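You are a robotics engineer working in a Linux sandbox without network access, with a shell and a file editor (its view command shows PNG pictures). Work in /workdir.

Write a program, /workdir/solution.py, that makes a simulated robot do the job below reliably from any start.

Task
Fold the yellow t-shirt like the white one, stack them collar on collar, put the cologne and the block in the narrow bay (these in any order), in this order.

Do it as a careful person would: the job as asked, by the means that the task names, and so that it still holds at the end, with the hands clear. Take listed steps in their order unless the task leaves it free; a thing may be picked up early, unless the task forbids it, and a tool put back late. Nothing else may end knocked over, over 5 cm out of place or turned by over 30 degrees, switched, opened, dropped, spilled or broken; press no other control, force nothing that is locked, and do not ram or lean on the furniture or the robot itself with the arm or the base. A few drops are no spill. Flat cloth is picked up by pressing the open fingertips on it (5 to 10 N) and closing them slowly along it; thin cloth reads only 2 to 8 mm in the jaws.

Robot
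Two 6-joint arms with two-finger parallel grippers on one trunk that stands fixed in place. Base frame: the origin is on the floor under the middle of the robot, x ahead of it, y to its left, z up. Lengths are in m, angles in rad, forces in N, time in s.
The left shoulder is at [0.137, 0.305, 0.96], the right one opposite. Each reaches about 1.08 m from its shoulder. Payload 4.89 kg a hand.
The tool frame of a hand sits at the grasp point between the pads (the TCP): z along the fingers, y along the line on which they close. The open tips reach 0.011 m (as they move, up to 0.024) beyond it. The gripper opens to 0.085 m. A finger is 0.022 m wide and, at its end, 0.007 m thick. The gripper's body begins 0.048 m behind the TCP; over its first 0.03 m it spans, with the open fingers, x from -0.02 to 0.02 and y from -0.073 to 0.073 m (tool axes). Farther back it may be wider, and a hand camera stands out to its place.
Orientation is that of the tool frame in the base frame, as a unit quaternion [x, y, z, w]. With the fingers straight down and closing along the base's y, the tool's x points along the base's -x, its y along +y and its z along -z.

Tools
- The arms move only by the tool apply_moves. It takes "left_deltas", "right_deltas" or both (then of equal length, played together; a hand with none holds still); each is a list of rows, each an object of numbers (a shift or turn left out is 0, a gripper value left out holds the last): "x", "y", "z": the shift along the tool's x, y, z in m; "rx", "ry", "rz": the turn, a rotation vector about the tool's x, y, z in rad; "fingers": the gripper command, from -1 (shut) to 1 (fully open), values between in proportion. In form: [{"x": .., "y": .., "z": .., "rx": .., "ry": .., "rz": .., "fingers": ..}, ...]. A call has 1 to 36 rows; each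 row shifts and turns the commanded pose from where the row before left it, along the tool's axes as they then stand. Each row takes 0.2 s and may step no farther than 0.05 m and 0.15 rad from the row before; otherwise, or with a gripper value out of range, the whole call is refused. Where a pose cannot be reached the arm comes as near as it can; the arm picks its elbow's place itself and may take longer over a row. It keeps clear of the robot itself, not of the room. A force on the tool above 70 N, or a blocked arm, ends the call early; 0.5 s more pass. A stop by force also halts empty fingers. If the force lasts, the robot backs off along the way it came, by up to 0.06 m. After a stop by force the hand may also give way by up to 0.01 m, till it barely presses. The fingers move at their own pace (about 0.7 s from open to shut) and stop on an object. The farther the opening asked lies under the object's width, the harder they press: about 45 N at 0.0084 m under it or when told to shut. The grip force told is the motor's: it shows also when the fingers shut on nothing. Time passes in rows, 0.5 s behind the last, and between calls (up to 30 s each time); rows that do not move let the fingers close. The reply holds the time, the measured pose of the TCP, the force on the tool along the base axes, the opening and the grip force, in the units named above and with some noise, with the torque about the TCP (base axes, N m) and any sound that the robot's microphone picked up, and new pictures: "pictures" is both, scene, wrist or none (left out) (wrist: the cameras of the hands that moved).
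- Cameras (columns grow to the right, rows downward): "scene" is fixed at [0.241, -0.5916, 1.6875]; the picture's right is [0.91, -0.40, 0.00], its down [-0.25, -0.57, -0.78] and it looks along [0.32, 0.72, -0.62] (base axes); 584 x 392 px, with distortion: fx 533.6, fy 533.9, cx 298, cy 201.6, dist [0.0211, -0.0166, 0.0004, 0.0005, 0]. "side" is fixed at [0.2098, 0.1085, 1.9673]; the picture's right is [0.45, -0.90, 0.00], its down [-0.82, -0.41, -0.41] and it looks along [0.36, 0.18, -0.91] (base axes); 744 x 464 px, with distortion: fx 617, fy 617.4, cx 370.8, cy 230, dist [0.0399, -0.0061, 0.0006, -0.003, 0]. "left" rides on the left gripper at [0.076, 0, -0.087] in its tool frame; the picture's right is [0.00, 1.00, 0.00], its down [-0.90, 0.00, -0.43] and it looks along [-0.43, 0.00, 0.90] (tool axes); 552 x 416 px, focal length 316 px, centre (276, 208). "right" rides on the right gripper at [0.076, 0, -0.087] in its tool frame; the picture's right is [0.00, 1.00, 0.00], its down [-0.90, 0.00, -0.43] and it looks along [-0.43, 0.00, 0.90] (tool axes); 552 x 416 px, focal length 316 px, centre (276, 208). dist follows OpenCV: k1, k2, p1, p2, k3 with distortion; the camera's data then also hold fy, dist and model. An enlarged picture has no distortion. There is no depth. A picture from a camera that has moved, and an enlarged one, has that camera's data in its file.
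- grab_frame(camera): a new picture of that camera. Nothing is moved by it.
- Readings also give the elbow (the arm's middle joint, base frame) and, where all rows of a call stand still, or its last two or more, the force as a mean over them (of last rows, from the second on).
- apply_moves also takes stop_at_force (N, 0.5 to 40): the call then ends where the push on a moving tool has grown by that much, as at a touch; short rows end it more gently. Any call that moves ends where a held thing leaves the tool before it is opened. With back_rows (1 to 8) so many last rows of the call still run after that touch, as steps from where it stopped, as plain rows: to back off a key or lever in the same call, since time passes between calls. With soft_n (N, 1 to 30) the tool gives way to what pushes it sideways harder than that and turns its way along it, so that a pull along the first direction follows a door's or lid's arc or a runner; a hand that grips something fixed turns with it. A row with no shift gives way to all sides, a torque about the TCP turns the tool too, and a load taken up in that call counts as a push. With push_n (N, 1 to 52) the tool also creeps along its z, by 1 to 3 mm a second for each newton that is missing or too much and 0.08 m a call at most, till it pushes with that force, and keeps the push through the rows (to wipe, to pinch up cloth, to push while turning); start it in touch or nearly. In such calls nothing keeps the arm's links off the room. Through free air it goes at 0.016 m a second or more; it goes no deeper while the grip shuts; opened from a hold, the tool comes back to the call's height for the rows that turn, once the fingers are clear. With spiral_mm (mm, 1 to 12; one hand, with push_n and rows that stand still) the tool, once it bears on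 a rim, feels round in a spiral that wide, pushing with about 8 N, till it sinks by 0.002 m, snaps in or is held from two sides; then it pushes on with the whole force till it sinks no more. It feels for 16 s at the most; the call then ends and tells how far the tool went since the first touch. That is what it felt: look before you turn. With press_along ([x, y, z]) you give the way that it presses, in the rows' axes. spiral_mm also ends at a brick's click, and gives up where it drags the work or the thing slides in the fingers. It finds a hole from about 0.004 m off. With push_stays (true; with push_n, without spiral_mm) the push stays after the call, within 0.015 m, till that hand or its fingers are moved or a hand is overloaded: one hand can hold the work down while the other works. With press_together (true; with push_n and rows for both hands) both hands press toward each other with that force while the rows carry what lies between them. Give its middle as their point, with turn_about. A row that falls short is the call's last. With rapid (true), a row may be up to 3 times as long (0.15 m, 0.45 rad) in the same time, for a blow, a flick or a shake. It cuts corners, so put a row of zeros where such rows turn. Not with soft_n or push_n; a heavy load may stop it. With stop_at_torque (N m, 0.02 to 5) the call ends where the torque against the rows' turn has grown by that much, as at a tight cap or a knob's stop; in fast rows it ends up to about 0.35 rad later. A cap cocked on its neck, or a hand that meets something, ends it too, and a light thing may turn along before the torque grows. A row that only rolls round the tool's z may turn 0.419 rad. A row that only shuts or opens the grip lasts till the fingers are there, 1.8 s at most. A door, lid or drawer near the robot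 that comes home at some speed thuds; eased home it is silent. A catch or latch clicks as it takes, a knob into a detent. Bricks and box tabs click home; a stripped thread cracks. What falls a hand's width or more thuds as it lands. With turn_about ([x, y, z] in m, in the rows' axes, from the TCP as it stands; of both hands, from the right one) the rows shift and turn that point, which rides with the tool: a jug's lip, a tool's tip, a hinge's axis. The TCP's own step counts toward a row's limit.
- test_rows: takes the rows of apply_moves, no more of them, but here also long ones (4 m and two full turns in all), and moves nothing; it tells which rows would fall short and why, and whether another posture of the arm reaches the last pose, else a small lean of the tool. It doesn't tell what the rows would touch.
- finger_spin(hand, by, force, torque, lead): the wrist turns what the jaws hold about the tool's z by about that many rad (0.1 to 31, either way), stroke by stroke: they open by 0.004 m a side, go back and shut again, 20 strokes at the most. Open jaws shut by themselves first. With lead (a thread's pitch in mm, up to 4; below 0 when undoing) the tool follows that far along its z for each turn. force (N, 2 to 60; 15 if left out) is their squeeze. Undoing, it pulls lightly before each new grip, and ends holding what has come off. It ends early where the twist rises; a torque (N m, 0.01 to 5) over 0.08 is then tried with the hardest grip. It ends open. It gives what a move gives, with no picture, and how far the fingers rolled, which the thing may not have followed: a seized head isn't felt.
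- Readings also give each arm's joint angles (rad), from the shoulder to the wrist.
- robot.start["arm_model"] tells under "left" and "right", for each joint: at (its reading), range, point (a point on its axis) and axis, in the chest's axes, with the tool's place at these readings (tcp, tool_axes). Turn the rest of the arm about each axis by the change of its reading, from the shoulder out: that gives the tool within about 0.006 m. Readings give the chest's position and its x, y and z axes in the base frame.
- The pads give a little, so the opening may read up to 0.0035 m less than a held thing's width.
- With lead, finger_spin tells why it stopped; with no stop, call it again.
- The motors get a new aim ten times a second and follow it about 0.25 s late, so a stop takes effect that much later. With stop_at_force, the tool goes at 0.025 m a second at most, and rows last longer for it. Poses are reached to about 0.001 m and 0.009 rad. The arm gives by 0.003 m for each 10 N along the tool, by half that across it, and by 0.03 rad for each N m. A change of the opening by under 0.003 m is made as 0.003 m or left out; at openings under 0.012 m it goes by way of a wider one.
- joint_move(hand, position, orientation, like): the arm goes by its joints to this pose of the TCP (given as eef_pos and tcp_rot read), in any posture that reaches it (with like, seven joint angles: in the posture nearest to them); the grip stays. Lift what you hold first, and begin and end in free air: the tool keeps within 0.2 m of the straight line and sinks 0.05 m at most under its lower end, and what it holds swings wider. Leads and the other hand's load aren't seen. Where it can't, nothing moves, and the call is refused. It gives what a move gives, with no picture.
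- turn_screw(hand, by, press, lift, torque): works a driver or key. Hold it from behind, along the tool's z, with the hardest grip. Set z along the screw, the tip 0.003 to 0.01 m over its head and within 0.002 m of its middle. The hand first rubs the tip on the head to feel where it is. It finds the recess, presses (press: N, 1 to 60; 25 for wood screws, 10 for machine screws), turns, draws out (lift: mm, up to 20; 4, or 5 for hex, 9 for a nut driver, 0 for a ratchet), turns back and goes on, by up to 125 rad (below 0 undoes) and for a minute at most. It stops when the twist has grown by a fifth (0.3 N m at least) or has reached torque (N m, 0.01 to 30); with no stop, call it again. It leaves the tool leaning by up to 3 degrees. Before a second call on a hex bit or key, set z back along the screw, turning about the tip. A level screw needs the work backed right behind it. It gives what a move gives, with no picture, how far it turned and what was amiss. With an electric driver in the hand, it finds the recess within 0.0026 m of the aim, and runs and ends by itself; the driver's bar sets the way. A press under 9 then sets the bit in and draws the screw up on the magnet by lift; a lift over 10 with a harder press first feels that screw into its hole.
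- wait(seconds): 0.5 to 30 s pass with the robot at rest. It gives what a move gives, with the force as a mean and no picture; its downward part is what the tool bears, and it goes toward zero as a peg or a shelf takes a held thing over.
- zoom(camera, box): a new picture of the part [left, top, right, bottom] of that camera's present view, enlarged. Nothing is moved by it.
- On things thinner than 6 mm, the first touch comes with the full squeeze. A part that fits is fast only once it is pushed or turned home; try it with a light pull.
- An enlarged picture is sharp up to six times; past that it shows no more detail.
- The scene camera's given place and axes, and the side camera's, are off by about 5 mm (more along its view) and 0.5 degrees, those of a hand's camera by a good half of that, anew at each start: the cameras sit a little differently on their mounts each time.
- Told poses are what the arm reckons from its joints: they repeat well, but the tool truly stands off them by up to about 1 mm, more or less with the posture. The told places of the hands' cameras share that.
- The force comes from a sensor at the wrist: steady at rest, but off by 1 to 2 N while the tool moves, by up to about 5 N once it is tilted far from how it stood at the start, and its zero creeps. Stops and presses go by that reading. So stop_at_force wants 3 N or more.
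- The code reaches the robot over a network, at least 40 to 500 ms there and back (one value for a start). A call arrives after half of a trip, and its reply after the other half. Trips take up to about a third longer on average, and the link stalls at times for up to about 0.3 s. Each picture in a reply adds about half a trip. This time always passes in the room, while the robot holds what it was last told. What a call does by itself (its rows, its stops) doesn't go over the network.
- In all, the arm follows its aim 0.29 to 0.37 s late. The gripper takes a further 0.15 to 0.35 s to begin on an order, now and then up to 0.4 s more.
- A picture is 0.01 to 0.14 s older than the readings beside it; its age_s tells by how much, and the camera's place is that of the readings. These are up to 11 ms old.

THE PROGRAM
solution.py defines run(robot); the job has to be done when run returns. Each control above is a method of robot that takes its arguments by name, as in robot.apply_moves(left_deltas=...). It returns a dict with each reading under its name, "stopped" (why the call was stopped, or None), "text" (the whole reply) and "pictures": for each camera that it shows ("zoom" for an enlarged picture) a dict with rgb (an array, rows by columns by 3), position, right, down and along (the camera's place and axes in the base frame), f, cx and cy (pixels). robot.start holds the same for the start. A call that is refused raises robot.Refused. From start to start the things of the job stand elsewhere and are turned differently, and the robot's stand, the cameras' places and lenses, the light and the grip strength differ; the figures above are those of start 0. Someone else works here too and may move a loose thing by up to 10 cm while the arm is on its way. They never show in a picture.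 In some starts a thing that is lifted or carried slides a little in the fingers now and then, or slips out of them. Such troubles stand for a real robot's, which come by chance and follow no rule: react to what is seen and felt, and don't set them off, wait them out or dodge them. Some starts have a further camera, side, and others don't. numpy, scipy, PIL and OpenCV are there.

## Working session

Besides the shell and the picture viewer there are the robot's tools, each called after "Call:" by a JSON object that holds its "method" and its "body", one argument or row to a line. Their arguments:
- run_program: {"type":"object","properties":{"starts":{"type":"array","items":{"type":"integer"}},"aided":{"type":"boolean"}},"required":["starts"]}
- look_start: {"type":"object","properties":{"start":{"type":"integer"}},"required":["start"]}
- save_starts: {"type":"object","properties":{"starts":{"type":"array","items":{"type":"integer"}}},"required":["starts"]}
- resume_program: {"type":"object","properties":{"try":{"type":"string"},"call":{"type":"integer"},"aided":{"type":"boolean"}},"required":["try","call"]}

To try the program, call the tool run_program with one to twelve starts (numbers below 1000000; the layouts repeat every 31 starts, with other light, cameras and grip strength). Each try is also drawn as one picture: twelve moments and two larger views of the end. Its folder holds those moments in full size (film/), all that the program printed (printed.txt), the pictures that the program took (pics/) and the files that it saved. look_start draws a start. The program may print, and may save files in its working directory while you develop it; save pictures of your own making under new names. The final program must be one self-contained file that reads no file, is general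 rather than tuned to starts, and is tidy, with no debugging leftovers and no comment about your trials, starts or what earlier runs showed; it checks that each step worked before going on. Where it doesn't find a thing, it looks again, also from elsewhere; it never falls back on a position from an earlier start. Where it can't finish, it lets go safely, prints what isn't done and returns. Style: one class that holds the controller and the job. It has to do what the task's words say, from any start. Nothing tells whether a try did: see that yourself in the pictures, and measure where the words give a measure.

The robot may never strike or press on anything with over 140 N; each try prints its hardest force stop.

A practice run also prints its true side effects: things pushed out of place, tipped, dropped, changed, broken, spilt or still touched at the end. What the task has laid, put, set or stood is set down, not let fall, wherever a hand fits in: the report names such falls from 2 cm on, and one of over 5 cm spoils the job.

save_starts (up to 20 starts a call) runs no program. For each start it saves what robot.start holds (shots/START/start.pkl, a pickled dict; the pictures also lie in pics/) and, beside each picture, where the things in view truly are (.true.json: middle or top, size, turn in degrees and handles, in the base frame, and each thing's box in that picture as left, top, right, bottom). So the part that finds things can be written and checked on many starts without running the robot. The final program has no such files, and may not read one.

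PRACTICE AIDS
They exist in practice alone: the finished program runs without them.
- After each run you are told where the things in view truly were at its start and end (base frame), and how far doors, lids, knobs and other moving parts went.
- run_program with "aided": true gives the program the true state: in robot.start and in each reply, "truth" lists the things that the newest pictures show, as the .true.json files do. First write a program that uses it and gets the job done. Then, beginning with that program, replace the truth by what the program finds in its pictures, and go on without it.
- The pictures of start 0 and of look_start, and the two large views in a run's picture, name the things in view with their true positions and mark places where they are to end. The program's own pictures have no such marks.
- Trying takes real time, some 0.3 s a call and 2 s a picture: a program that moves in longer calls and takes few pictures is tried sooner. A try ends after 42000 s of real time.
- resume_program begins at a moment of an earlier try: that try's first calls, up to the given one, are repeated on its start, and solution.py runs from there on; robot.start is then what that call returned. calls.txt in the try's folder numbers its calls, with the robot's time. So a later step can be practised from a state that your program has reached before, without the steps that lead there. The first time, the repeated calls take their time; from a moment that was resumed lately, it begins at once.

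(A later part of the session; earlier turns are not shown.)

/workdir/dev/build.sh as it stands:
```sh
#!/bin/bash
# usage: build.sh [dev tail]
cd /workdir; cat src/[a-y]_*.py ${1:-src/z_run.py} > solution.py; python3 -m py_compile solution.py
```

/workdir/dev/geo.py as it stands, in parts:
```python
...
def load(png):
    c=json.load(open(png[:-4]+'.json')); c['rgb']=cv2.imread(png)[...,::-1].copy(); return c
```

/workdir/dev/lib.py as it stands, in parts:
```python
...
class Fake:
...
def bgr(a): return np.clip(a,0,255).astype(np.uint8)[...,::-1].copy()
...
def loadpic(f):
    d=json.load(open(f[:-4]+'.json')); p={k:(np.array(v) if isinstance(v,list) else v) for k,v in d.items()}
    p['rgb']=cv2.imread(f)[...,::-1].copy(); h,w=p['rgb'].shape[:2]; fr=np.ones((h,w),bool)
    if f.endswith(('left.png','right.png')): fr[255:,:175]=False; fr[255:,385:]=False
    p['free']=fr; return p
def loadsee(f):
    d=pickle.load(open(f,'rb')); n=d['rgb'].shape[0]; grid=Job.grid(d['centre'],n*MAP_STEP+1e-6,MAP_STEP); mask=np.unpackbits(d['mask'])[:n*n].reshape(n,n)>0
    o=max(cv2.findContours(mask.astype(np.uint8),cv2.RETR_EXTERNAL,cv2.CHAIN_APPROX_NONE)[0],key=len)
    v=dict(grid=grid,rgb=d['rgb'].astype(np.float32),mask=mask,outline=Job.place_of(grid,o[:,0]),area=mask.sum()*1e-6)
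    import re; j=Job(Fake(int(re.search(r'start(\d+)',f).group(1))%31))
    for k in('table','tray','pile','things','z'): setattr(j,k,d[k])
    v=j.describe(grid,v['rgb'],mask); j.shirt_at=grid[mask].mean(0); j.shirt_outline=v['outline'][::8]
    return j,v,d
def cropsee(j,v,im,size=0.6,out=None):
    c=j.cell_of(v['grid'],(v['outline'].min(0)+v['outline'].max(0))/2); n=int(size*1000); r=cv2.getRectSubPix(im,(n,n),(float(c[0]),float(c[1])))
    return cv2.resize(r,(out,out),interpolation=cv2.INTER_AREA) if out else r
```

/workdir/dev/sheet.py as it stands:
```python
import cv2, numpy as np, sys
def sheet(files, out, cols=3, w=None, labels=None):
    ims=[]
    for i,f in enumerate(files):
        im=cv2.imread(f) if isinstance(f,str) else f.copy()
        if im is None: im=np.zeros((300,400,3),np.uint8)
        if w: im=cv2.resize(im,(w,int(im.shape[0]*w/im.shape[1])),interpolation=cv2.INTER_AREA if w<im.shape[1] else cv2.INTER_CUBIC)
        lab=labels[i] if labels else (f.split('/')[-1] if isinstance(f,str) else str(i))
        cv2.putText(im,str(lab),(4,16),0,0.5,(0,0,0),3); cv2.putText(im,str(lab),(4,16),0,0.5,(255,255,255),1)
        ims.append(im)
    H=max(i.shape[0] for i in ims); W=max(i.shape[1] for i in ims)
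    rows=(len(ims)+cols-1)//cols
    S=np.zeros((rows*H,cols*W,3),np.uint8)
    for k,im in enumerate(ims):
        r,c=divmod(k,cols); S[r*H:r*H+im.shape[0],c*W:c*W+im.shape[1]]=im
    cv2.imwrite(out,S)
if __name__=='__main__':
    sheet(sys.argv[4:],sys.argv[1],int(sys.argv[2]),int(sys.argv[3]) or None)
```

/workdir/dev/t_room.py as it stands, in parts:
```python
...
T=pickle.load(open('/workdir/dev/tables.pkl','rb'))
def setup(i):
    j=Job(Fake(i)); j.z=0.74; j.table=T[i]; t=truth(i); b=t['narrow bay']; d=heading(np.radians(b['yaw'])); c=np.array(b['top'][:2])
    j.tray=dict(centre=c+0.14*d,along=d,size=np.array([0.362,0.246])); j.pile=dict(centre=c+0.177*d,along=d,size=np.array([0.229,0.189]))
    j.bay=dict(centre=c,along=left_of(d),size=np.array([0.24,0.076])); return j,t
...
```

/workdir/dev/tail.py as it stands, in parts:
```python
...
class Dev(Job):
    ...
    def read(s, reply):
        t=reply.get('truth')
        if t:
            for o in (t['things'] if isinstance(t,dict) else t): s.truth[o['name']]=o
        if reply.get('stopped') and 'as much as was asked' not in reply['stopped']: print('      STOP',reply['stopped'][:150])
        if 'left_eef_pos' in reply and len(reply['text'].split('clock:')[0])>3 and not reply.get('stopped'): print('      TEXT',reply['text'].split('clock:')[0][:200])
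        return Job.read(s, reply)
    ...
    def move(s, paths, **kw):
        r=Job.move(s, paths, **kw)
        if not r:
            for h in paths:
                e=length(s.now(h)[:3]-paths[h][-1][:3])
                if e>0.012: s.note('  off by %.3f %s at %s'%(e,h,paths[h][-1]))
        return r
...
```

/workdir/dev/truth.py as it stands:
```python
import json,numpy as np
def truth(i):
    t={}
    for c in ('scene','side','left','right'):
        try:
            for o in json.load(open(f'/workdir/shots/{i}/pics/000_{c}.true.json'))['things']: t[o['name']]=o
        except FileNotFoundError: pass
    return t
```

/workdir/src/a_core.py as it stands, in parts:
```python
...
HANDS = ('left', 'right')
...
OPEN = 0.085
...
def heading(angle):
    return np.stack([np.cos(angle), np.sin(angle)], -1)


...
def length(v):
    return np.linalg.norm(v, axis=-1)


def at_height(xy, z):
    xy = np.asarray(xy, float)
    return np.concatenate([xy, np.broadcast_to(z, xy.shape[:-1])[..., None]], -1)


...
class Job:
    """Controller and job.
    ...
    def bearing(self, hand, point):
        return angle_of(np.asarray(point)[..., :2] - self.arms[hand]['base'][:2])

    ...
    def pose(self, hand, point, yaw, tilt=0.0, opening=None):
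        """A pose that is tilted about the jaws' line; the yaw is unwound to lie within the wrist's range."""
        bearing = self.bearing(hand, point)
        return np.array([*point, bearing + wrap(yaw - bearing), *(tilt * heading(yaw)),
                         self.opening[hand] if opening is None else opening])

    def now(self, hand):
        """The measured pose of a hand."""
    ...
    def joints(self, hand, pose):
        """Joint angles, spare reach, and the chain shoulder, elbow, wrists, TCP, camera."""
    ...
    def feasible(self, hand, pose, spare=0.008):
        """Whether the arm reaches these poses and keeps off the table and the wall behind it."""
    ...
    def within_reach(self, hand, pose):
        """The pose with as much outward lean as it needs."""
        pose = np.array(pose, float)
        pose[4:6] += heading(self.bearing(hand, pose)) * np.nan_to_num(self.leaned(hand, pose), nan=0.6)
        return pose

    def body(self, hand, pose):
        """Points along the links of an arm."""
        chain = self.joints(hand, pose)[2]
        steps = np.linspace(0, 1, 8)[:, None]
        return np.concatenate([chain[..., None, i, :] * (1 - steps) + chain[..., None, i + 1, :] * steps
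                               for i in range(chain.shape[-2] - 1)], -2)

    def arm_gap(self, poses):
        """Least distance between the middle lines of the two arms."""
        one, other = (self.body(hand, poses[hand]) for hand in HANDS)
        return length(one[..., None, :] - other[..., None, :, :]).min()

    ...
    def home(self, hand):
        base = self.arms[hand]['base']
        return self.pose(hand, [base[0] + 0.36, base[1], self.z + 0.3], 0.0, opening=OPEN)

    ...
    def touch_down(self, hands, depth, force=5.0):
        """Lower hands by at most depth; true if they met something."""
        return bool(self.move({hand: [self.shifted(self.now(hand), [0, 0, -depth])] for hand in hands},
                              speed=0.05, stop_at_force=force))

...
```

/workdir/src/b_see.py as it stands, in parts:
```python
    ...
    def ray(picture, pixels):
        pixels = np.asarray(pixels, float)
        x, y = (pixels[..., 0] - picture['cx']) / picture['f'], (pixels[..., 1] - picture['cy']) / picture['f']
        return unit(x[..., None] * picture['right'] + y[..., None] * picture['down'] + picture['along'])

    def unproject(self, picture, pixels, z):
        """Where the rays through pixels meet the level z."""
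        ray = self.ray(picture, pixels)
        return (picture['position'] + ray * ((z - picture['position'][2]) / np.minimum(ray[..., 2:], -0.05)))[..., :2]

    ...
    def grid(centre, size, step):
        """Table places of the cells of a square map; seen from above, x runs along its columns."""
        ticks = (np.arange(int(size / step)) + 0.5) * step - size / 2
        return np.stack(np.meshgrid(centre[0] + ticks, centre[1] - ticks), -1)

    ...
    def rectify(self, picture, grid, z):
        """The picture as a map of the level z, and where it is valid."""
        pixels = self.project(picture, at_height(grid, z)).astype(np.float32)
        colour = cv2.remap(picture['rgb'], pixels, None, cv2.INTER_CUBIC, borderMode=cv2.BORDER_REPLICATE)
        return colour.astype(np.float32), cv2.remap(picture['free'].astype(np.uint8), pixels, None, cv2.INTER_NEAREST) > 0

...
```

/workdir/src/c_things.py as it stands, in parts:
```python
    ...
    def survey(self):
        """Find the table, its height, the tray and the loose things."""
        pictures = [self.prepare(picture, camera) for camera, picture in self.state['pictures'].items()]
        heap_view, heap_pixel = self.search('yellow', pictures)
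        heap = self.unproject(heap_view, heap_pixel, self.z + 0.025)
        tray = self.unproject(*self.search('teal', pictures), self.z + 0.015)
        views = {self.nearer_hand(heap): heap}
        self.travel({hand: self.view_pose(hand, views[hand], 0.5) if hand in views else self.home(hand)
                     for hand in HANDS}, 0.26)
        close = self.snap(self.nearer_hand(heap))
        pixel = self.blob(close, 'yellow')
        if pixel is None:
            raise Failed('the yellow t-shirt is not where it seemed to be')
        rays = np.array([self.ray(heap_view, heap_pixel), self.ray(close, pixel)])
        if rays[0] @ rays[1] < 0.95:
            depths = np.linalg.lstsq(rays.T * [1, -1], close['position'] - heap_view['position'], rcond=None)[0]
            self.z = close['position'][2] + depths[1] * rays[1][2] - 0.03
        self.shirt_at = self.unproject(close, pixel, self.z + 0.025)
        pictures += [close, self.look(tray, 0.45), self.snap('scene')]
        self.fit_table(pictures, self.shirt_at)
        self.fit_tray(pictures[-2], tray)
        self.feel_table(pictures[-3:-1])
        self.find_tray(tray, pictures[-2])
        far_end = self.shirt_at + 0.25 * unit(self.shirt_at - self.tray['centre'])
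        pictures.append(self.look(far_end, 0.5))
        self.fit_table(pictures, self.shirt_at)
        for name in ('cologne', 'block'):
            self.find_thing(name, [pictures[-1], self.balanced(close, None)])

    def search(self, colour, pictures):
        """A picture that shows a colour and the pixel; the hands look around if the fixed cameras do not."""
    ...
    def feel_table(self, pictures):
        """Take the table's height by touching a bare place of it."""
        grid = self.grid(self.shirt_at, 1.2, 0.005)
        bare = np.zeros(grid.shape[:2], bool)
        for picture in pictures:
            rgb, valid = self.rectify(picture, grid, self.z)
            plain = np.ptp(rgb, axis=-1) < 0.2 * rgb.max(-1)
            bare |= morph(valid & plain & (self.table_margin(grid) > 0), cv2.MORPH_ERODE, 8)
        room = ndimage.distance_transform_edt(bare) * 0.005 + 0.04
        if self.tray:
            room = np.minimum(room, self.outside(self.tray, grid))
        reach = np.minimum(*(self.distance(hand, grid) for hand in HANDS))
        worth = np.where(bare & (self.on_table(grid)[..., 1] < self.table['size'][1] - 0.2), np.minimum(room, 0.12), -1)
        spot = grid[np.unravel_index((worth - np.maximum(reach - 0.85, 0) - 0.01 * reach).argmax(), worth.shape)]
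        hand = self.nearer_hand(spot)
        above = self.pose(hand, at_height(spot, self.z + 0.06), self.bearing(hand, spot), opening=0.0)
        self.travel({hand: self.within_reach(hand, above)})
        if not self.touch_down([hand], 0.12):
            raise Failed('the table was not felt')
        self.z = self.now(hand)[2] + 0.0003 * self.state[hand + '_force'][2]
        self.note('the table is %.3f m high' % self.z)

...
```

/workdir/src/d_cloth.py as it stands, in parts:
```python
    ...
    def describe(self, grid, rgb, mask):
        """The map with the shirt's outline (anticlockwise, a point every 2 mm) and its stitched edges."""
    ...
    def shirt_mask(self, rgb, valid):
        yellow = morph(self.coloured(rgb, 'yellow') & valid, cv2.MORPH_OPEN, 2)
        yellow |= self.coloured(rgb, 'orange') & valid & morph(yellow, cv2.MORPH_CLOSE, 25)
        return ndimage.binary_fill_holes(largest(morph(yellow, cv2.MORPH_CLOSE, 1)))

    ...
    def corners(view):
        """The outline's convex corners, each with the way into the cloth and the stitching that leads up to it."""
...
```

View /workdir/view/a.png

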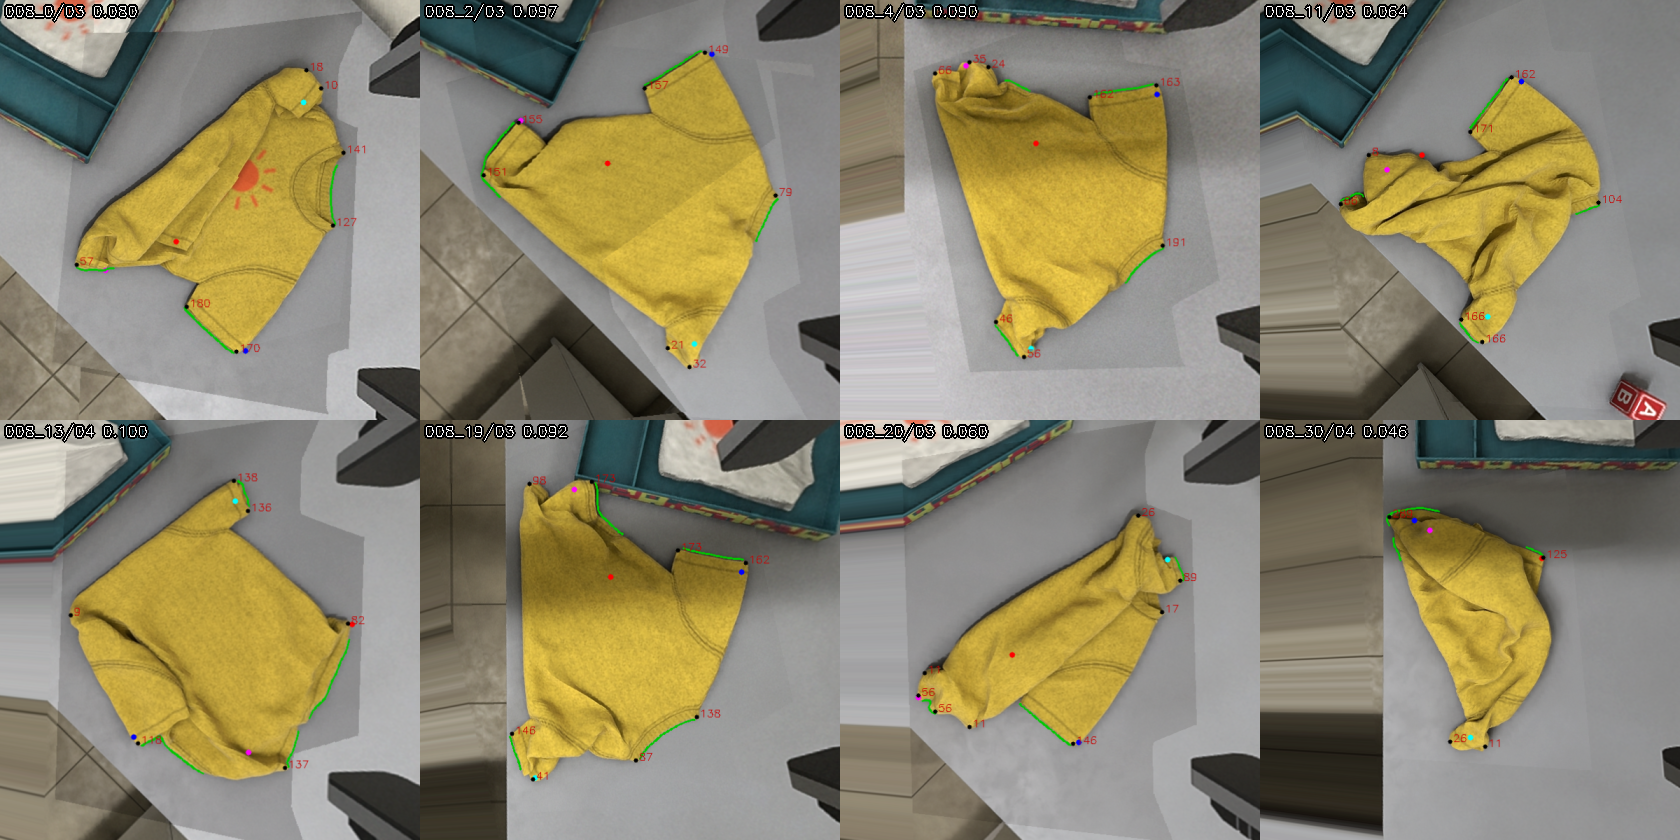

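View /workdir/runs/008_start4/film.png

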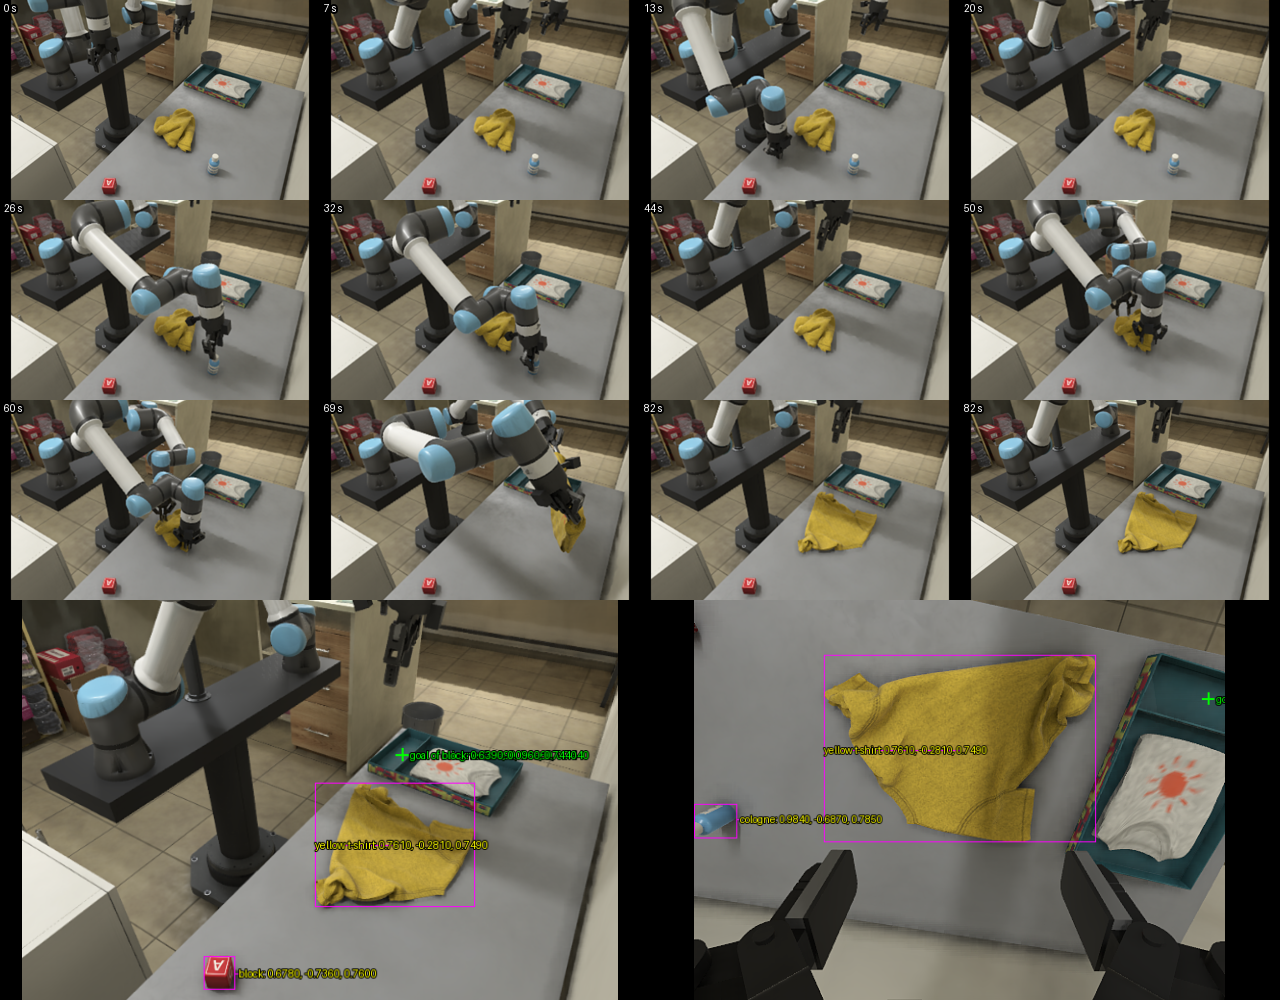

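```bash
cd /workdir; cat > dev/e6.py <<'E'
def run(robot):
    j=Dev(robot); j.z=0.74; rng=np.random.default_rng(0); out=[]; shown=0
    j.move({h:[j.home(h)] for h in HANDS})
    for k in range(260):
        m=np.array([rng.uniform(.6,.9),rng.uniform(-.45,.45)]); a=np.pi/2+rng.uniform(-1.5,1.5); d=rng.uniform(.08,.4); z=rng.choice([.76,.85,1.0,1.1]); G={}
        for h,sg in zip(HANDS,(1,-1)):
            p=j.pose(h,[*(m+sg*d/2*heading(a)),z],0,opening=OPEN); p[3]=j.bearing(h,p)+rng.uniform(-1.5,1.5); p[4:6]=rng.uniform(-.25,.25,2); G[h]=j.within_reach(h,p)
        if not all(j.feasible(h,G[h]) for h in HANDS) or j.arm_gap(G)>0.2: continue
        dense={h:np.concatenate([np.linspace(j.now(h),j.now(h)*.3+.7*G[h],17)[:-1],np.linspace(j.now(h)*.3+.7*G[h],G[h],19)]) for h in HANDS}
        if not all(j.feasible(h,dense[h],0.003).all() for h in HANDS): continue
        rows=j.rows(dense)
        if len(rows['left'])!=34: continue
        r=robot.test_rows(left_deltas=rows['left'],right_deltas=rows['right']); out.append((dense,r['text']))
    pickle.dump(out,open('gap.pkl','wb')); print(len(out))
    for t in sorted(set(o[1][:330] for o in out))[::max(1,len(out)//4)]: print(t)
E
cat dev/devjob.py dev/e6.py > dev/tail.py; dev/build.sh dev/tail.py; python3 dev/sheet.py view/a.png 3 500 runs/008_start2/pics/00[2-5]*.png
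```

```text
(no output)
```

Call:
{"method": "run_program", "body": {
  "starts": [4],
  "aided": true
}}

```text
start 4: the program ran to its end; ended at 31 s after 138 calls; force stops 0; side effects: none; picture: runs/009_start4/film.png
truly, at the start (base frame, m): yellow t-shirt middle [0.735, -0.361, 0.766], its own corners (two of the hem, then the upper outer ends) [[0.753, -0.366, 0.741], [0.713, -0.312, 0.741], [0.688, -0.279, 0.745], [0.808, -0.427, 0.741]], the middle of its top edge [0.722, -0.247, 0.741], 24% lying open; cologne middle [0.953, -0.48, 0.785], turned 9.0 degrees; narrow bay top [0.639, 0.096, 0.744], turned -4.0 degrees; block middle [0.678, -0.736, 0.76], turned -150.0 degrees; teal gift tray middle [0.779, 0.087, 0.757], turned -94.0 degrees; folded white t-shirt middle [0.817, 0.085, 0.754], turned -94.0 degrees
truly, at the end (base frame, m): yellow t-shirt middle [0.735, -0.361, 0.766], its own corners (two of the hem, then the upper outer ends) [[0.753, -0.366, 0.741], [0.713, -0.312, 0.741], [0.688, -0.279, 0.745], [0.808, -0.427, 0.741]], the middle of its top edge [0.722, -0.247, 0.741], 24% lying open; cologne middle [0.953, -0.48, 0.785], turned 9.0 degrees; narrow bay top [0.639, 0.096, 0.744], turned -4.0 degrees; block middle [0.678, -0.736, 0.76], turned -150.0 degrees
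137
every row is in reach
```

View /workdir/view/a.png

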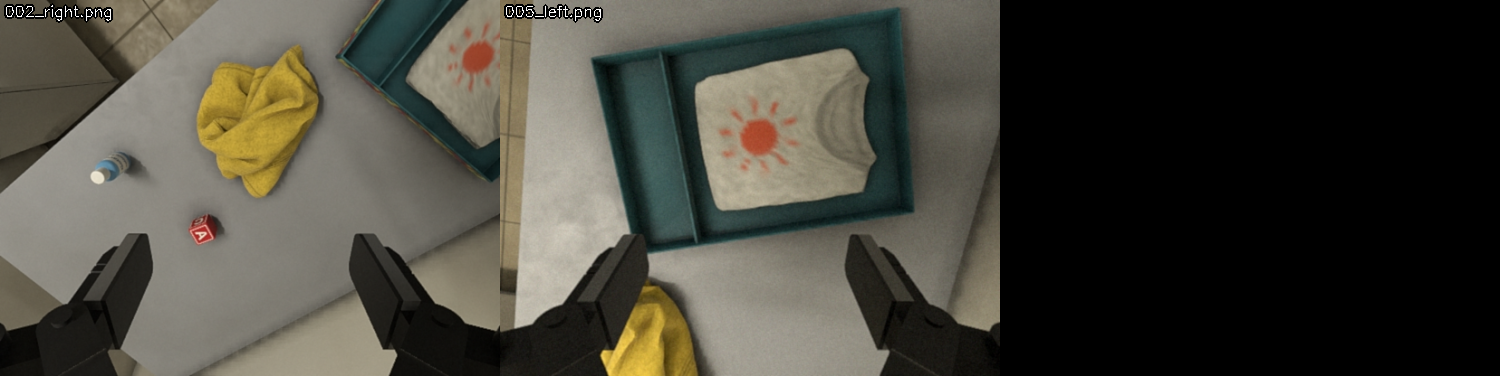

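```bash
cd /workdir; python3 - <<'E'
s=open('src/c_things.py').read()
a=s.index("        rays = np.array([self.ray(heap_view"); b=s.index("        self.shirt_at = self.unproject(close")
s=s[:a]+s[b:]
s=s.replace('''        heap_view, heap_pixel = self.search('yellow', pictures)
        heap = self.unproject(heap_view, heap_pixel, self.z + 0.025)
''','''        heap = self.unproject(*self.search('yellow', pictures), self.z + 0.025)
''')
s=s.replace("at_height(spot, self.z + 0.06)","at_height(spot, self.z + 0.12)").replace("self.touch_down([hand], 0.12)","self.touch_down([hand], 0.24)")
open('src/c_things.py','w').write(s)
E
cat > dev/e6.py <<'E'
def run(robot):
    j=Dev(robot); j.z=0.74; rng=np.random.default_rng(int(1000*abs(j.state['left_eef_pos'][0]))); out=[]; shown=0
    while len(out)<30:
        m=np.array([rng.uniform(.55,.75),rng.uniform(-.45,.45)]); a=np.pi/2+rng.uniform(-1.5,1.5); d=rng.uniform(.06,.4); z=rng.choice([.95,1.0,1.1]); G={}
        for h,sg in zip(HANDS,(1,-1)):
            p=j.pose(h,[*(m+sg*d/2*heading(a)),z],0,opening=0.0); p[3]=j.bearing(h,p)+rng.uniform(-1.5,1.5); p[4:6]=rng.uniform(-.25,.25,2); G[h]=j.within_reach(h,p)
        if not all(j.feasible(h,G[h]) and G[h][0]<.85 for h in HANDS) or not 0.07<j.arm_gap(G)<0.17: continue
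        Job.move(j,{h:[j.home(h)] for h in HANDS})
        Job.move(j,{h:[G[h]] for h in HANDS}); N={h:j.now(h) for h in HANDS}
        out.append((G,N,j.state['text']))
        if max(length(N[h][:3]-G[h][:3]) for h in HANDS)>0.01 and shown<1: shown+=1; print(j.state['text'].split('clock')[0][:300], '...', j.state['text'][-300:])
    pickle.dump(out,open('gap.pkl','wb'))
E
cat dev/devjob.py dev/e6.py > dev/tail.py; dev/build.sh dev/tail.py
```

```text
(no output)
```

Call:
{"method": "run_program", "body": {
  "starts": [4,6],
  "aided": true
}}

```text
start 4: the program ran to its end; ended at 237 s after 60 calls; force stops 0; side effects: none; picture: runs/010_start4/film.png
truly, at the start (base frame, m): yellow t-shirt middle [0.735, -0.361, 0.766], its own corners (two of the hem, then the upper outer ends) [[0.753, -0.366, 0.741], [0.713, -0.312, 0.741], [0.688, -0.279, 0.745], [0.808, -0.427, 0.741]], the middle of its top edge [0.722, -0.247, 0.741], 24% lying open; cologne middle [0.953, -0.48, 0.785], turned 9.0 degrees; narrow bay top [0.639, 0.096, 0.744], turned -4.0 degrees; block middle [0.678, -0.736, 0.76], turned -150.0 degrees; teal gift tray middle [0.779, 0.087, 0.757], turned -94.0 degrees; folded white t-shirt middle [0.817, 0.085, 0.754], turned -94.0 degrees
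truly, at the end (base frame, m): yellow t-shirt middle [0.735, -0.361, 0.766], its own corners (two of the hem, then the upper outer ends) [[0.753, -0.366, 0.741], [0.713, -0.312, 0.741], [0.688, -0.279, 0.745], [0.808, -0.427, 0.741]], the middle of its top edge [0.722, -0.247, 0.741], 24% lying open; cologne middle [0.953, -0.48, 0.785], turned 9.0 degrees; narrow bay top [0.639, 0.096, 0.744], turned -4.0 degrees; block middle [0.678, -0.736, 0.76], turned -150.0 degrees; teal gift tray middle [0.779, 0.087, 0.757], turned -94.0 degrees; folded white t-shirt middle [0.817, 0.085, 0.754], turned -94.0 degrees

start 6: the program ran to its end; ended at 234 s after 60 calls; force stops 0; side effects: none; picture: runs/010_start6/film.png
truly, at the start (base frame, m): yellow t-shirt middle [0.803, -0.299, 0.766], its own corners (two of the hem, then the upper outer ends) [[0.818, -0.31, 0.741], [0.8, -0.246, 0.741], [0.788, -0.206, 0.745], [0.848, -0.387, 0.741]], the middle of its top edge [0.831, -0.188, 0.741], 24% lying open; cologne middle [0.855, -0.52, 0.785], turned -45.0 degrees; narrow bay top [0.653, 0.126, 0.744], turned -1.0 degrees; block middle [0.898, -0.608, 0.76], turned -113.0 degrees; ball of jute twine middle [0.21, -0.88, 0.837], turned -162.0 degrees; teal gift tray middle [0.793, 0.124, 0.757], turned -91.0 degrees; folded white t-shirt middle [0.83, 0.124, 0.754], turned -91.0 degrees
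truly, at the end (base frame, m): yellow t-shirt middle [0.803, -0.299, 0.766], its own corners (two of the hem, then the upper outer ends) [[0.818, -0.31, 0.741], [0.8, -0.246, 0.741], [0.788, -0.206, 0.745], [0.848, -0.387, 0.741]], the middle of its top edge [0.831, -0.188, 0.741], 24% lying open; cologne middle [0.855, -0.52, 0.785], turned -45.0 degrees; narrow bay top [0.653, 0.126, 0.744], turned -1.0 degrees; block middle [0.898, -0.608, 0.76], turned -113.0 degrees
```

```bash
cd /workdir/dev; cat > t_gap.py <<'E'
from lib import *
j=Job(Fake(4)); j.z=.74
D=sum([pickle.load(open(f'/workdir/runs/010_start{s}/gap.pkl','rb')) for s in(4,6)],[])
print(np.sort([max(length(N[h][:3]-G[h][:3]) for h in HANDS) for G,N,t in D])[::-1][:12], np.sort([j.arm_gap(N) for G,N,t in D])[:12])
print(D[0][2][:900])
E
python3 t_gap.py; python3 - <<'E'
import cv2
im=cv2.imread('/workdir/runs/008_start20/film.png'); cv2.imwrite('/workdir/view/a.png',im[400:600])
E
ls ../runs/008_start20/film; tail -12 ../runs/008_start20/calls.txt
```

```text
[0.008 0.007 0.007 0.006 0.006 0.006 0.006 0.006 0.006 0.004 0.004 0.004] [0.074 0.077 0.078 0.08  0.08  0.081 0.082 0.083 0.084 0.084 0.087 0.089]
clock: 7.5
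left_eef_pos: [0.634, -0.3785, 0.9685]
left_tcp_rot: [0.362, 0.909, -0.092, 0.184]
left_force: [0.5, 1.4, 1.5]
left_wrist_torque: [-0.11, 0.12, -0.08]
left_grip_width: 0.0
left_finger_force: 35.2
left_joint angles: [0.808, 1.185, 0.0, 0.311, 1.911, 1.557, 0.052]
left_elbow: [0.3271, 0.131, 1.12]
right_eef_pos: [0.6433, -0.4935, 0.9731]
right_tcp_rot: [-0.573, 0.809, -0.108, 0.075]
right_force: [0.5, -0.6, -0.1]
right_wrist_torque: [0.11, 0.05, 0.0]
right_grip_width: 0.0
right_finger_force: 34.9
right_joint angles: [-0.358, 0.176, 0.0, 1.923, 2.363, 1.567, -1.588]
right_elbow: [0.1321, -0.4389, 1.3781]
left joints allow a turn about the tool's z of: [2.967, -2.967]
right joints allow a turn about the tool's z of: [4.538, -1.396]
chest position: [0.0001, 0.0001, 0.96]
chest axes: [[1.0, -0.0001, 0.0001], [0.0001, 1.0, -0.0001], [-0.0001, 0.0001, 1.0]]
00_0s.png
01_7s.png
02_15s.png
03_33s.png
04_45s.png
05_51s.png
06_63s.png
07_70s.png
08_81s.png
09_98s.png
10_107s.png
11_119s.png
37 81.1 s zoom
38 87.6 s apply_moves
39 90.3 s apply_moves
40 92.6 s apply_moves
41 98.1 s apply_moves
42 101.6 s apply_moves
43 106.6 s apply_moves
44 110.1 s apply_moves
45 113.1 s apply_moves
46 117.9 s apply_moves
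47 118.2 s grab_frame
48 118.8 s zoom
```

```bash
cd /workdir/dev; cat > t_gap.py <<'E'
from t_room import *
j,t=setup(20)
def near(G):
    a,b=(j.body(h,G[h]) for h in HANDS); d=length(a[:,None]-b[None]); i,k=np.unravel_index(d.argmin(),d.shape); return '%.3f %.1f %.1f'%(d.min(),i/8,k/8)
L=np.array([0.802,0.642,0.753,-0.073,-0.202,-0.147,0]); R=np.array([0.518,0.435,0.753,0.699,0.202,0.147,0])
for f in np.arange(0,.8,.1):
    s=np.array([.175,-.24,.35,0,0,0,0])*f; G=dict(left=L+s,right=R+s); print('%.1f'%f,near(G),j.joints('left',G['left'])[:2],j.joints('right',G['right'])[:2])
D=sum([pickle.load(open(f'/workdir/runs/010_start{s}/gap.pkl','rb')) for s in(4,6)],[])
print(sorted(near(N) for G,N,t in D)[:24])
E
python3 t_gap.py; cd ..; python3 dev/sheet.py view/a.png 3 560 runs/008_start20/film/{09,10,11}*
```

```text
0.0 0.155 0.6 4.8 (array([-0.478,  1.03 ,  0.917,  1.7  ,  1.533, -0.555]), np.float64(0.08423001122481744)) (array([0.963, 1.369, 0.351, 1.956, 1.652, 0.254]), np.float64(0.012506743830343559))
0.1 0.146 0.8 4.9 (array([-0.442,  1.023,  0.836,  1.613,  1.525, -0.521]), np.float64(0.07024092833805018)) (array([0.931, 1.26 , 0.486, 1.985, 1.644, 0.224]), np.float64(0.023980114361116134))
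0.2 0.140 0.8 4.9 (array([-0.408,  1.03 ,  0.731,  1.517,  1.517, -0.487]), np.float64(0.05388604422063881)) (array([0.899, 1.173, 0.571, 1.986, 1.637, 0.192]), np.float64(0.03305289127064481))
0.3 0.135 0.9 4.9 (array([-0.374,  1.056,  0.591,  1.405,  1.508, -0.455]), np.float64(0.03531220587216388)) (array([0.866, 1.101, 0.626, 1.97 , 1.629, 0.16 ]), np.float64(0.039642978735479284))
0.4 0.140 0.9 4.9 (array([-0.341,  1.118,  0.38 ,  1.258,  1.5  , -0.422]), np.float64(0.014671391429189828)) (array([0.832, 1.039, 0.658, 1.942, 1.621, 0.127]), np.float64(0.04368843803497757))
0.5 0.151 0.9 5.5 (array([-0.309,  1.264,  0.   ,  1.027,  1.493, -0.391]), np.float64(-0.007883760478628488)) (array([0.798, 0.987, 0.669, 1.902, 1.612, 0.094]), np.float64(0.04515031944835235))
0.6 0.172 0.9 5.5 (array([-0.277,  1.23 ,  0.   ,  0.995,  1.485, -0.36 ]), np.float64(-0.0322035544526893)) (array([0.763, 0.944, 0.66 , 1.852, 1.604, 0.059]), np.float64(0.04401452035999276))
0.7 0.196 0.9 5.6 (array([-0.246,  1.198,  0.   ,  0.966,  1.478, -0.33 ]), np.float64(-0.05814395304395992)) (array([0.727, 0.912, 0.631, 1.792, 1.595, 0.025]), np.float64(0.04029246735757741))
['0.074 5.6 6.9', '0.077 5.9 6.6', '0.078 5.8 6.9', '0.080 5.6 6.9', '0.080 5.9 5.9', '0.081 4.9 4.5', '0.082 5.1 3.9', '0.083 6.9 6.9', '0.084 4.9 4.9', '0.084 4.9 4.9', '0.087 5.9 5.9', '0.089 5.6 6.9', '0.089 5.9 5.9', '0.091 6.9 6.4', '0.093 4.9 4.5', '0.094 6.6 5.8', '0.095 4.9 3.9', '0.097 5.6 6.9', '0.099 5.9 5.9', '0.100 4.9 4.9', '0.101 6.2 5.9', '0.103 3.9 5.1', '0.103 5.9 5.9', '0.104 5.9 5.9']
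```

View /workdir/view/a.png

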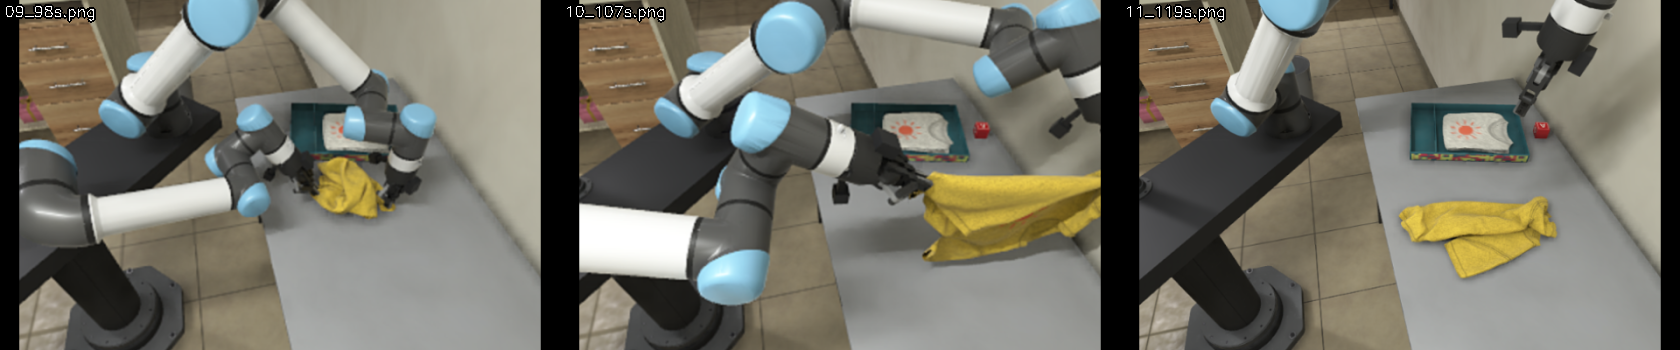

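```bash
cd /workdir; cat > dev/e6.py <<'E'
def run(robot):
    j=Dev(robot); j.z=0.74; rng=np.random.default_rng(int(1000*abs(j.state['left_eef_pos'][0]))); out=[]; shown=0
    while len(out)<36:
        m=np.array([rng.uniform(.55,.8),rng.uniform(-.55,.55)]); a=np.pi/2+rng.uniform(-1.5,1.5); d=rng.uniform(.15,.45); z=rng.choice([.88,.95,1.0,1.1]); G={}
        for h,sg in zip(HANDS,(1,-1)):
            p=j.pose(h,[*(m+sg*d/2*heading(a)),z],0,opening=0.0); p[3]=j.bearing(h,p)+rng.uniform(-.5,.5); p[4:6]=rng.uniform(-.25,.25,2); G[h]=j.within_reach(h,p)
        if not all(j.feasible(h,G[h]) and G[h][0]<.9 for h in HANDS): continue
        A,B=(j.body(h,G[h]) for h in HANDS); D=length(A[:,None]-B[None]); i,k=np.unravel_index(D.argmin(),D.shape)
        if not 0.08<D.min()<0.19 or min(i,k)>24: continue
        Job.move(j,{h:[j.home(h)] for h in HANDS})
        Job.move(j,{h:[G[h]] for h in HANDS}); N={h:j.now(h) for h in HANDS}
        out.append((G,N,j.state['text'],j.state['stopped']))
        if max(length(N[h][:3]-G[h][:3]) for h in HANDS)>0.02:
            Job.move(j,{h:[j.now(h)*.7+.3*j.home(h)] for h in HANDS})
    pickle.dump(out,open('gap.pkl','wb'))
E
cat dev/devjob.py dev/e6.py > dev/tail.py; dev/build.sh dev/tail.py; sed -i 's/^        if reply.get(.stopped.) and .*$/        if reply.get("stopped") and "as much as was asked" not in reply["stopped"] and len(s.truth)<0: pass/' solution.py
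```

```text
(no output)
```

Call:
{"method": "run_program", "body": {
  "starts": [4],
  "aided": true
}}

```text
start 4: the program ran to its end; ended at 329 s after 82 calls; force stops 0; side effects: none; picture: runs/011_start4/film.png
truly, at the start (base frame, m): yellow t-shirt middle [0.735, -0.361, 0.766], its own corners (two of the hem, then the upper outer ends) [[0.753, -0.366, 0.741], [0.713, -0.312, 0.741], [0.688, -0.279, 0.745], [0.808, -0.427, 0.741]], the middle of its top edge [0.722, -0.247, 0.741], 24% lying open; cologne middle [0.953, -0.48, 0.785], turned 9.0 degrees; narrow bay top [0.639, 0.096, 0.744], turned -4.0 degrees; block middle [0.678, -0.736, 0.76], turned -150.0 degrees; teal gift tray middle [0.779, 0.087, 0.757], turned -94.0 degrees; folded white t-shirt middle [0.817, 0.085, 0.754], turned -94.0 degrees
truly, at the end (base frame, m): yellow t-shirt middle [0.735, -0.361, 0.766], its own corners (two of the hem, then the upper outer ends) [[0.753, -0.366, 0.741], [0.713, -0.312, 0.741], [0.688, -0.279, 0.745], [0.808, -0.427, 0.741]], the middle of its top edge [0.722, -0.247, 0.741], 24% lying open; cologne middle [0.953, -0.48, 0.785], turned 9.0 degrees; narrow bay top [0.639, 0.096, 0.744], turned -4.0 degrees; block middle [0.678, -0.736, 0.76], turned -150.0 degrees
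```

```bash
cd /workdir/dev; cat > t_gap.py <<'E'
from t_room import *
j,t=setup(20)
def near(G):
    a,b=(j.body(h,G[h]) for h in HANDS); d=length(a[:,None]-b[None]); i,k=np.unravel_index(d.argmin(),d.shape); return '%.3f %.1f %.1f'%(d.min(),i/8,k/8)
D=pickle.load(open(f'/workdir/runs/011_start4/gap.pkl','rb'))
ok=[]
for G,N,t,st in sorted(D,key=lambda d:near(d[0])):
    e=max(length(N[h][:3]-G[h][:3]) for h in HANDS)
    if e>.01: print(near(G),'|',near(N),'%.3f'%e,(st or '')[:60]); T=t
    else: ok.append(near(G))
print(ok); print([l for l in T.split('\n') if not l.startswith(('left','right','chest','clock'))])
E
python3 t_gap.py
```

```text
0.084 0.9 5.5 | 0.181 0.9 5.1 0.083 stopped in row 15 (left hand): the arm was blocked (arm near
0.093 0.8 5.6 | 0.151 0.8 5.5 0.060 
0.097 3.9 0.6 | 0.135 4.1 0.6 0.047 
0.101 0.9 5.1 | 0.165 0.9 5.1 0.085 stopped in row 18 (left hand): the arm was blocked (arm near
0.104 5.5 0.9 | 0.131 5.2 0.9 0.023 
0.116 3.9 0.6 | 0.133 3.9 0.6 0.027 
0.118 4.2 0.6 | 0.142 4.4 0.6 0.046 
0.126 0.8 4.5 | 0.154 0.8 4.6 0.047 
0.128 0.9 4.5 | 0.143 0.8 4.1 0.013 
0.134 4.6 0.9 | 0.187 4.8 0.9 0.051 stopped in row 14 (left hand): the arm was blocked (arm near
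0.138 0.6 3.9 | 0.142 0.6 4.1 0.013 
0.138 4.9 0.9 | 0.180 4.9 0.9 0.073 stopped in row 19 (left hand): the arm was blocked (arm near
0.142 3.9 0.5 | 0.142 3.9 0.5 0.010 
['0.119 0.5 3.9', '0.124 0.9 4.2', '0.132 0.9 4.5', '0.136 0.9 5.1', '0.138 0.9 5.4', '0.146 2.5 4.9', '0.146 4.9 0.9', '0.148 0.9 5.4', '0.148 4.6 0.6', '0.152 5.5 0.9', '0.153 0.9 5.4', '0.160 0.8 3.9', '0.162 4.9 0.9', '0.165 4.9 0.9', '0.165 4.9 0.9', '0.173 4.9 0.9', '0.177 0.8 4.9', '0.184 0.8 4.9', '0.184 0.9 4.4', '0.185 4.9 0.9', '0.187 0.8 4.9', '0.189 0.8 4.6', '0.190 4.8 0.9']
['stops so far: 3']
```

```bash
cd /workdir/dev; cat > t_tp.py <<'E'
from lib import *
ims=[]
for f,c1,c2 in(('008_start2/see03',79,None),('008_start4/see03',0,0),('008_start0/see03',0,0)):
    j,v,d=loadsee('/workdir/runs/'+f+'.pkl'); y=d['truth']; C=j.corners(v)
    print(f,np.array(y['own_corners'])[:,:2].ravel(),y['neck']); print([ (c['point'].round(3).tolist(),int(c['stitch']*1000)) for c in C])
    ims.append(cropsee(j,v,bgr(v['rgb']),0.54,540))
j=Job(Fake(4)); p=loadpic('/workdir/runs/006_start4/pics/039_right.png'); g=j.grid([.8,-.3],.9,.001); rgb,val=j.rectify(p,g,.744); m=j.shirt_mask(rgb,val); v=j.describe(g,rgb,m)
print([ (c['point'].round(3).tolist(),int(c['stitch']*1000)) for c in j.corners(v)], v['area'])
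ims[1]=cropsee(j,v,bgr(rgb),.54,540)
sheet(ims,'/workdir/view/a.png',3)
E
python3 t_tp.py
```

```text
008_start2/see03 [ 0.754 -0.273  0.63  -0.212  0.903 -0.117  0.878 -0.531] [0.974, -0.364, 0.742]
[([0.807, -0.166], 157), ([0.627, -0.215], 155), ([0.577, -0.29], 151), ([0.84, -0.537], 21), ([0.871, -0.564], 32), ([0.994, -0.319], 79), ([0.893, -0.115], 149)]
008_start4/see03 [ 0.764 -0.205  0.664 -0.094  0.937 -0.135  0.757 -0.498] [0.899, -0.39, 0.742]
[([0.669, -0.09], 35), ([0.62, -0.106], 66), ([0.707, -0.46], 46), ([0.747, -0.51], 56), ([0.945, -0.352], 191), ([0.936, -0.123], 163), ([0.841, -0.14], 162), ([0.696, -0.096], 24)]
008_start0/see03 [0.699 0.375 0.598 0.334 0.798 0.219 0.881 0.574] [0.922, 0.449, 0.742]
[([0.558, 0.342], 57), ([0.714, 0.282], 180), ([0.785, 0.218], 170), ([0.924, 0.399], 127), ([0.938, 0.502], 141), ([0.907, 0.594], 10), ([0.886, 0.62], 18)]
[([0.687, -0.064], 142), ([0.564, -0.282], 11), ([0.558, -0.401], 111), ([0.97, -0.421], 112), ([0.97, -0.384], 112), ([0.967, -0.155], 99)] 0.10916999999999999
```

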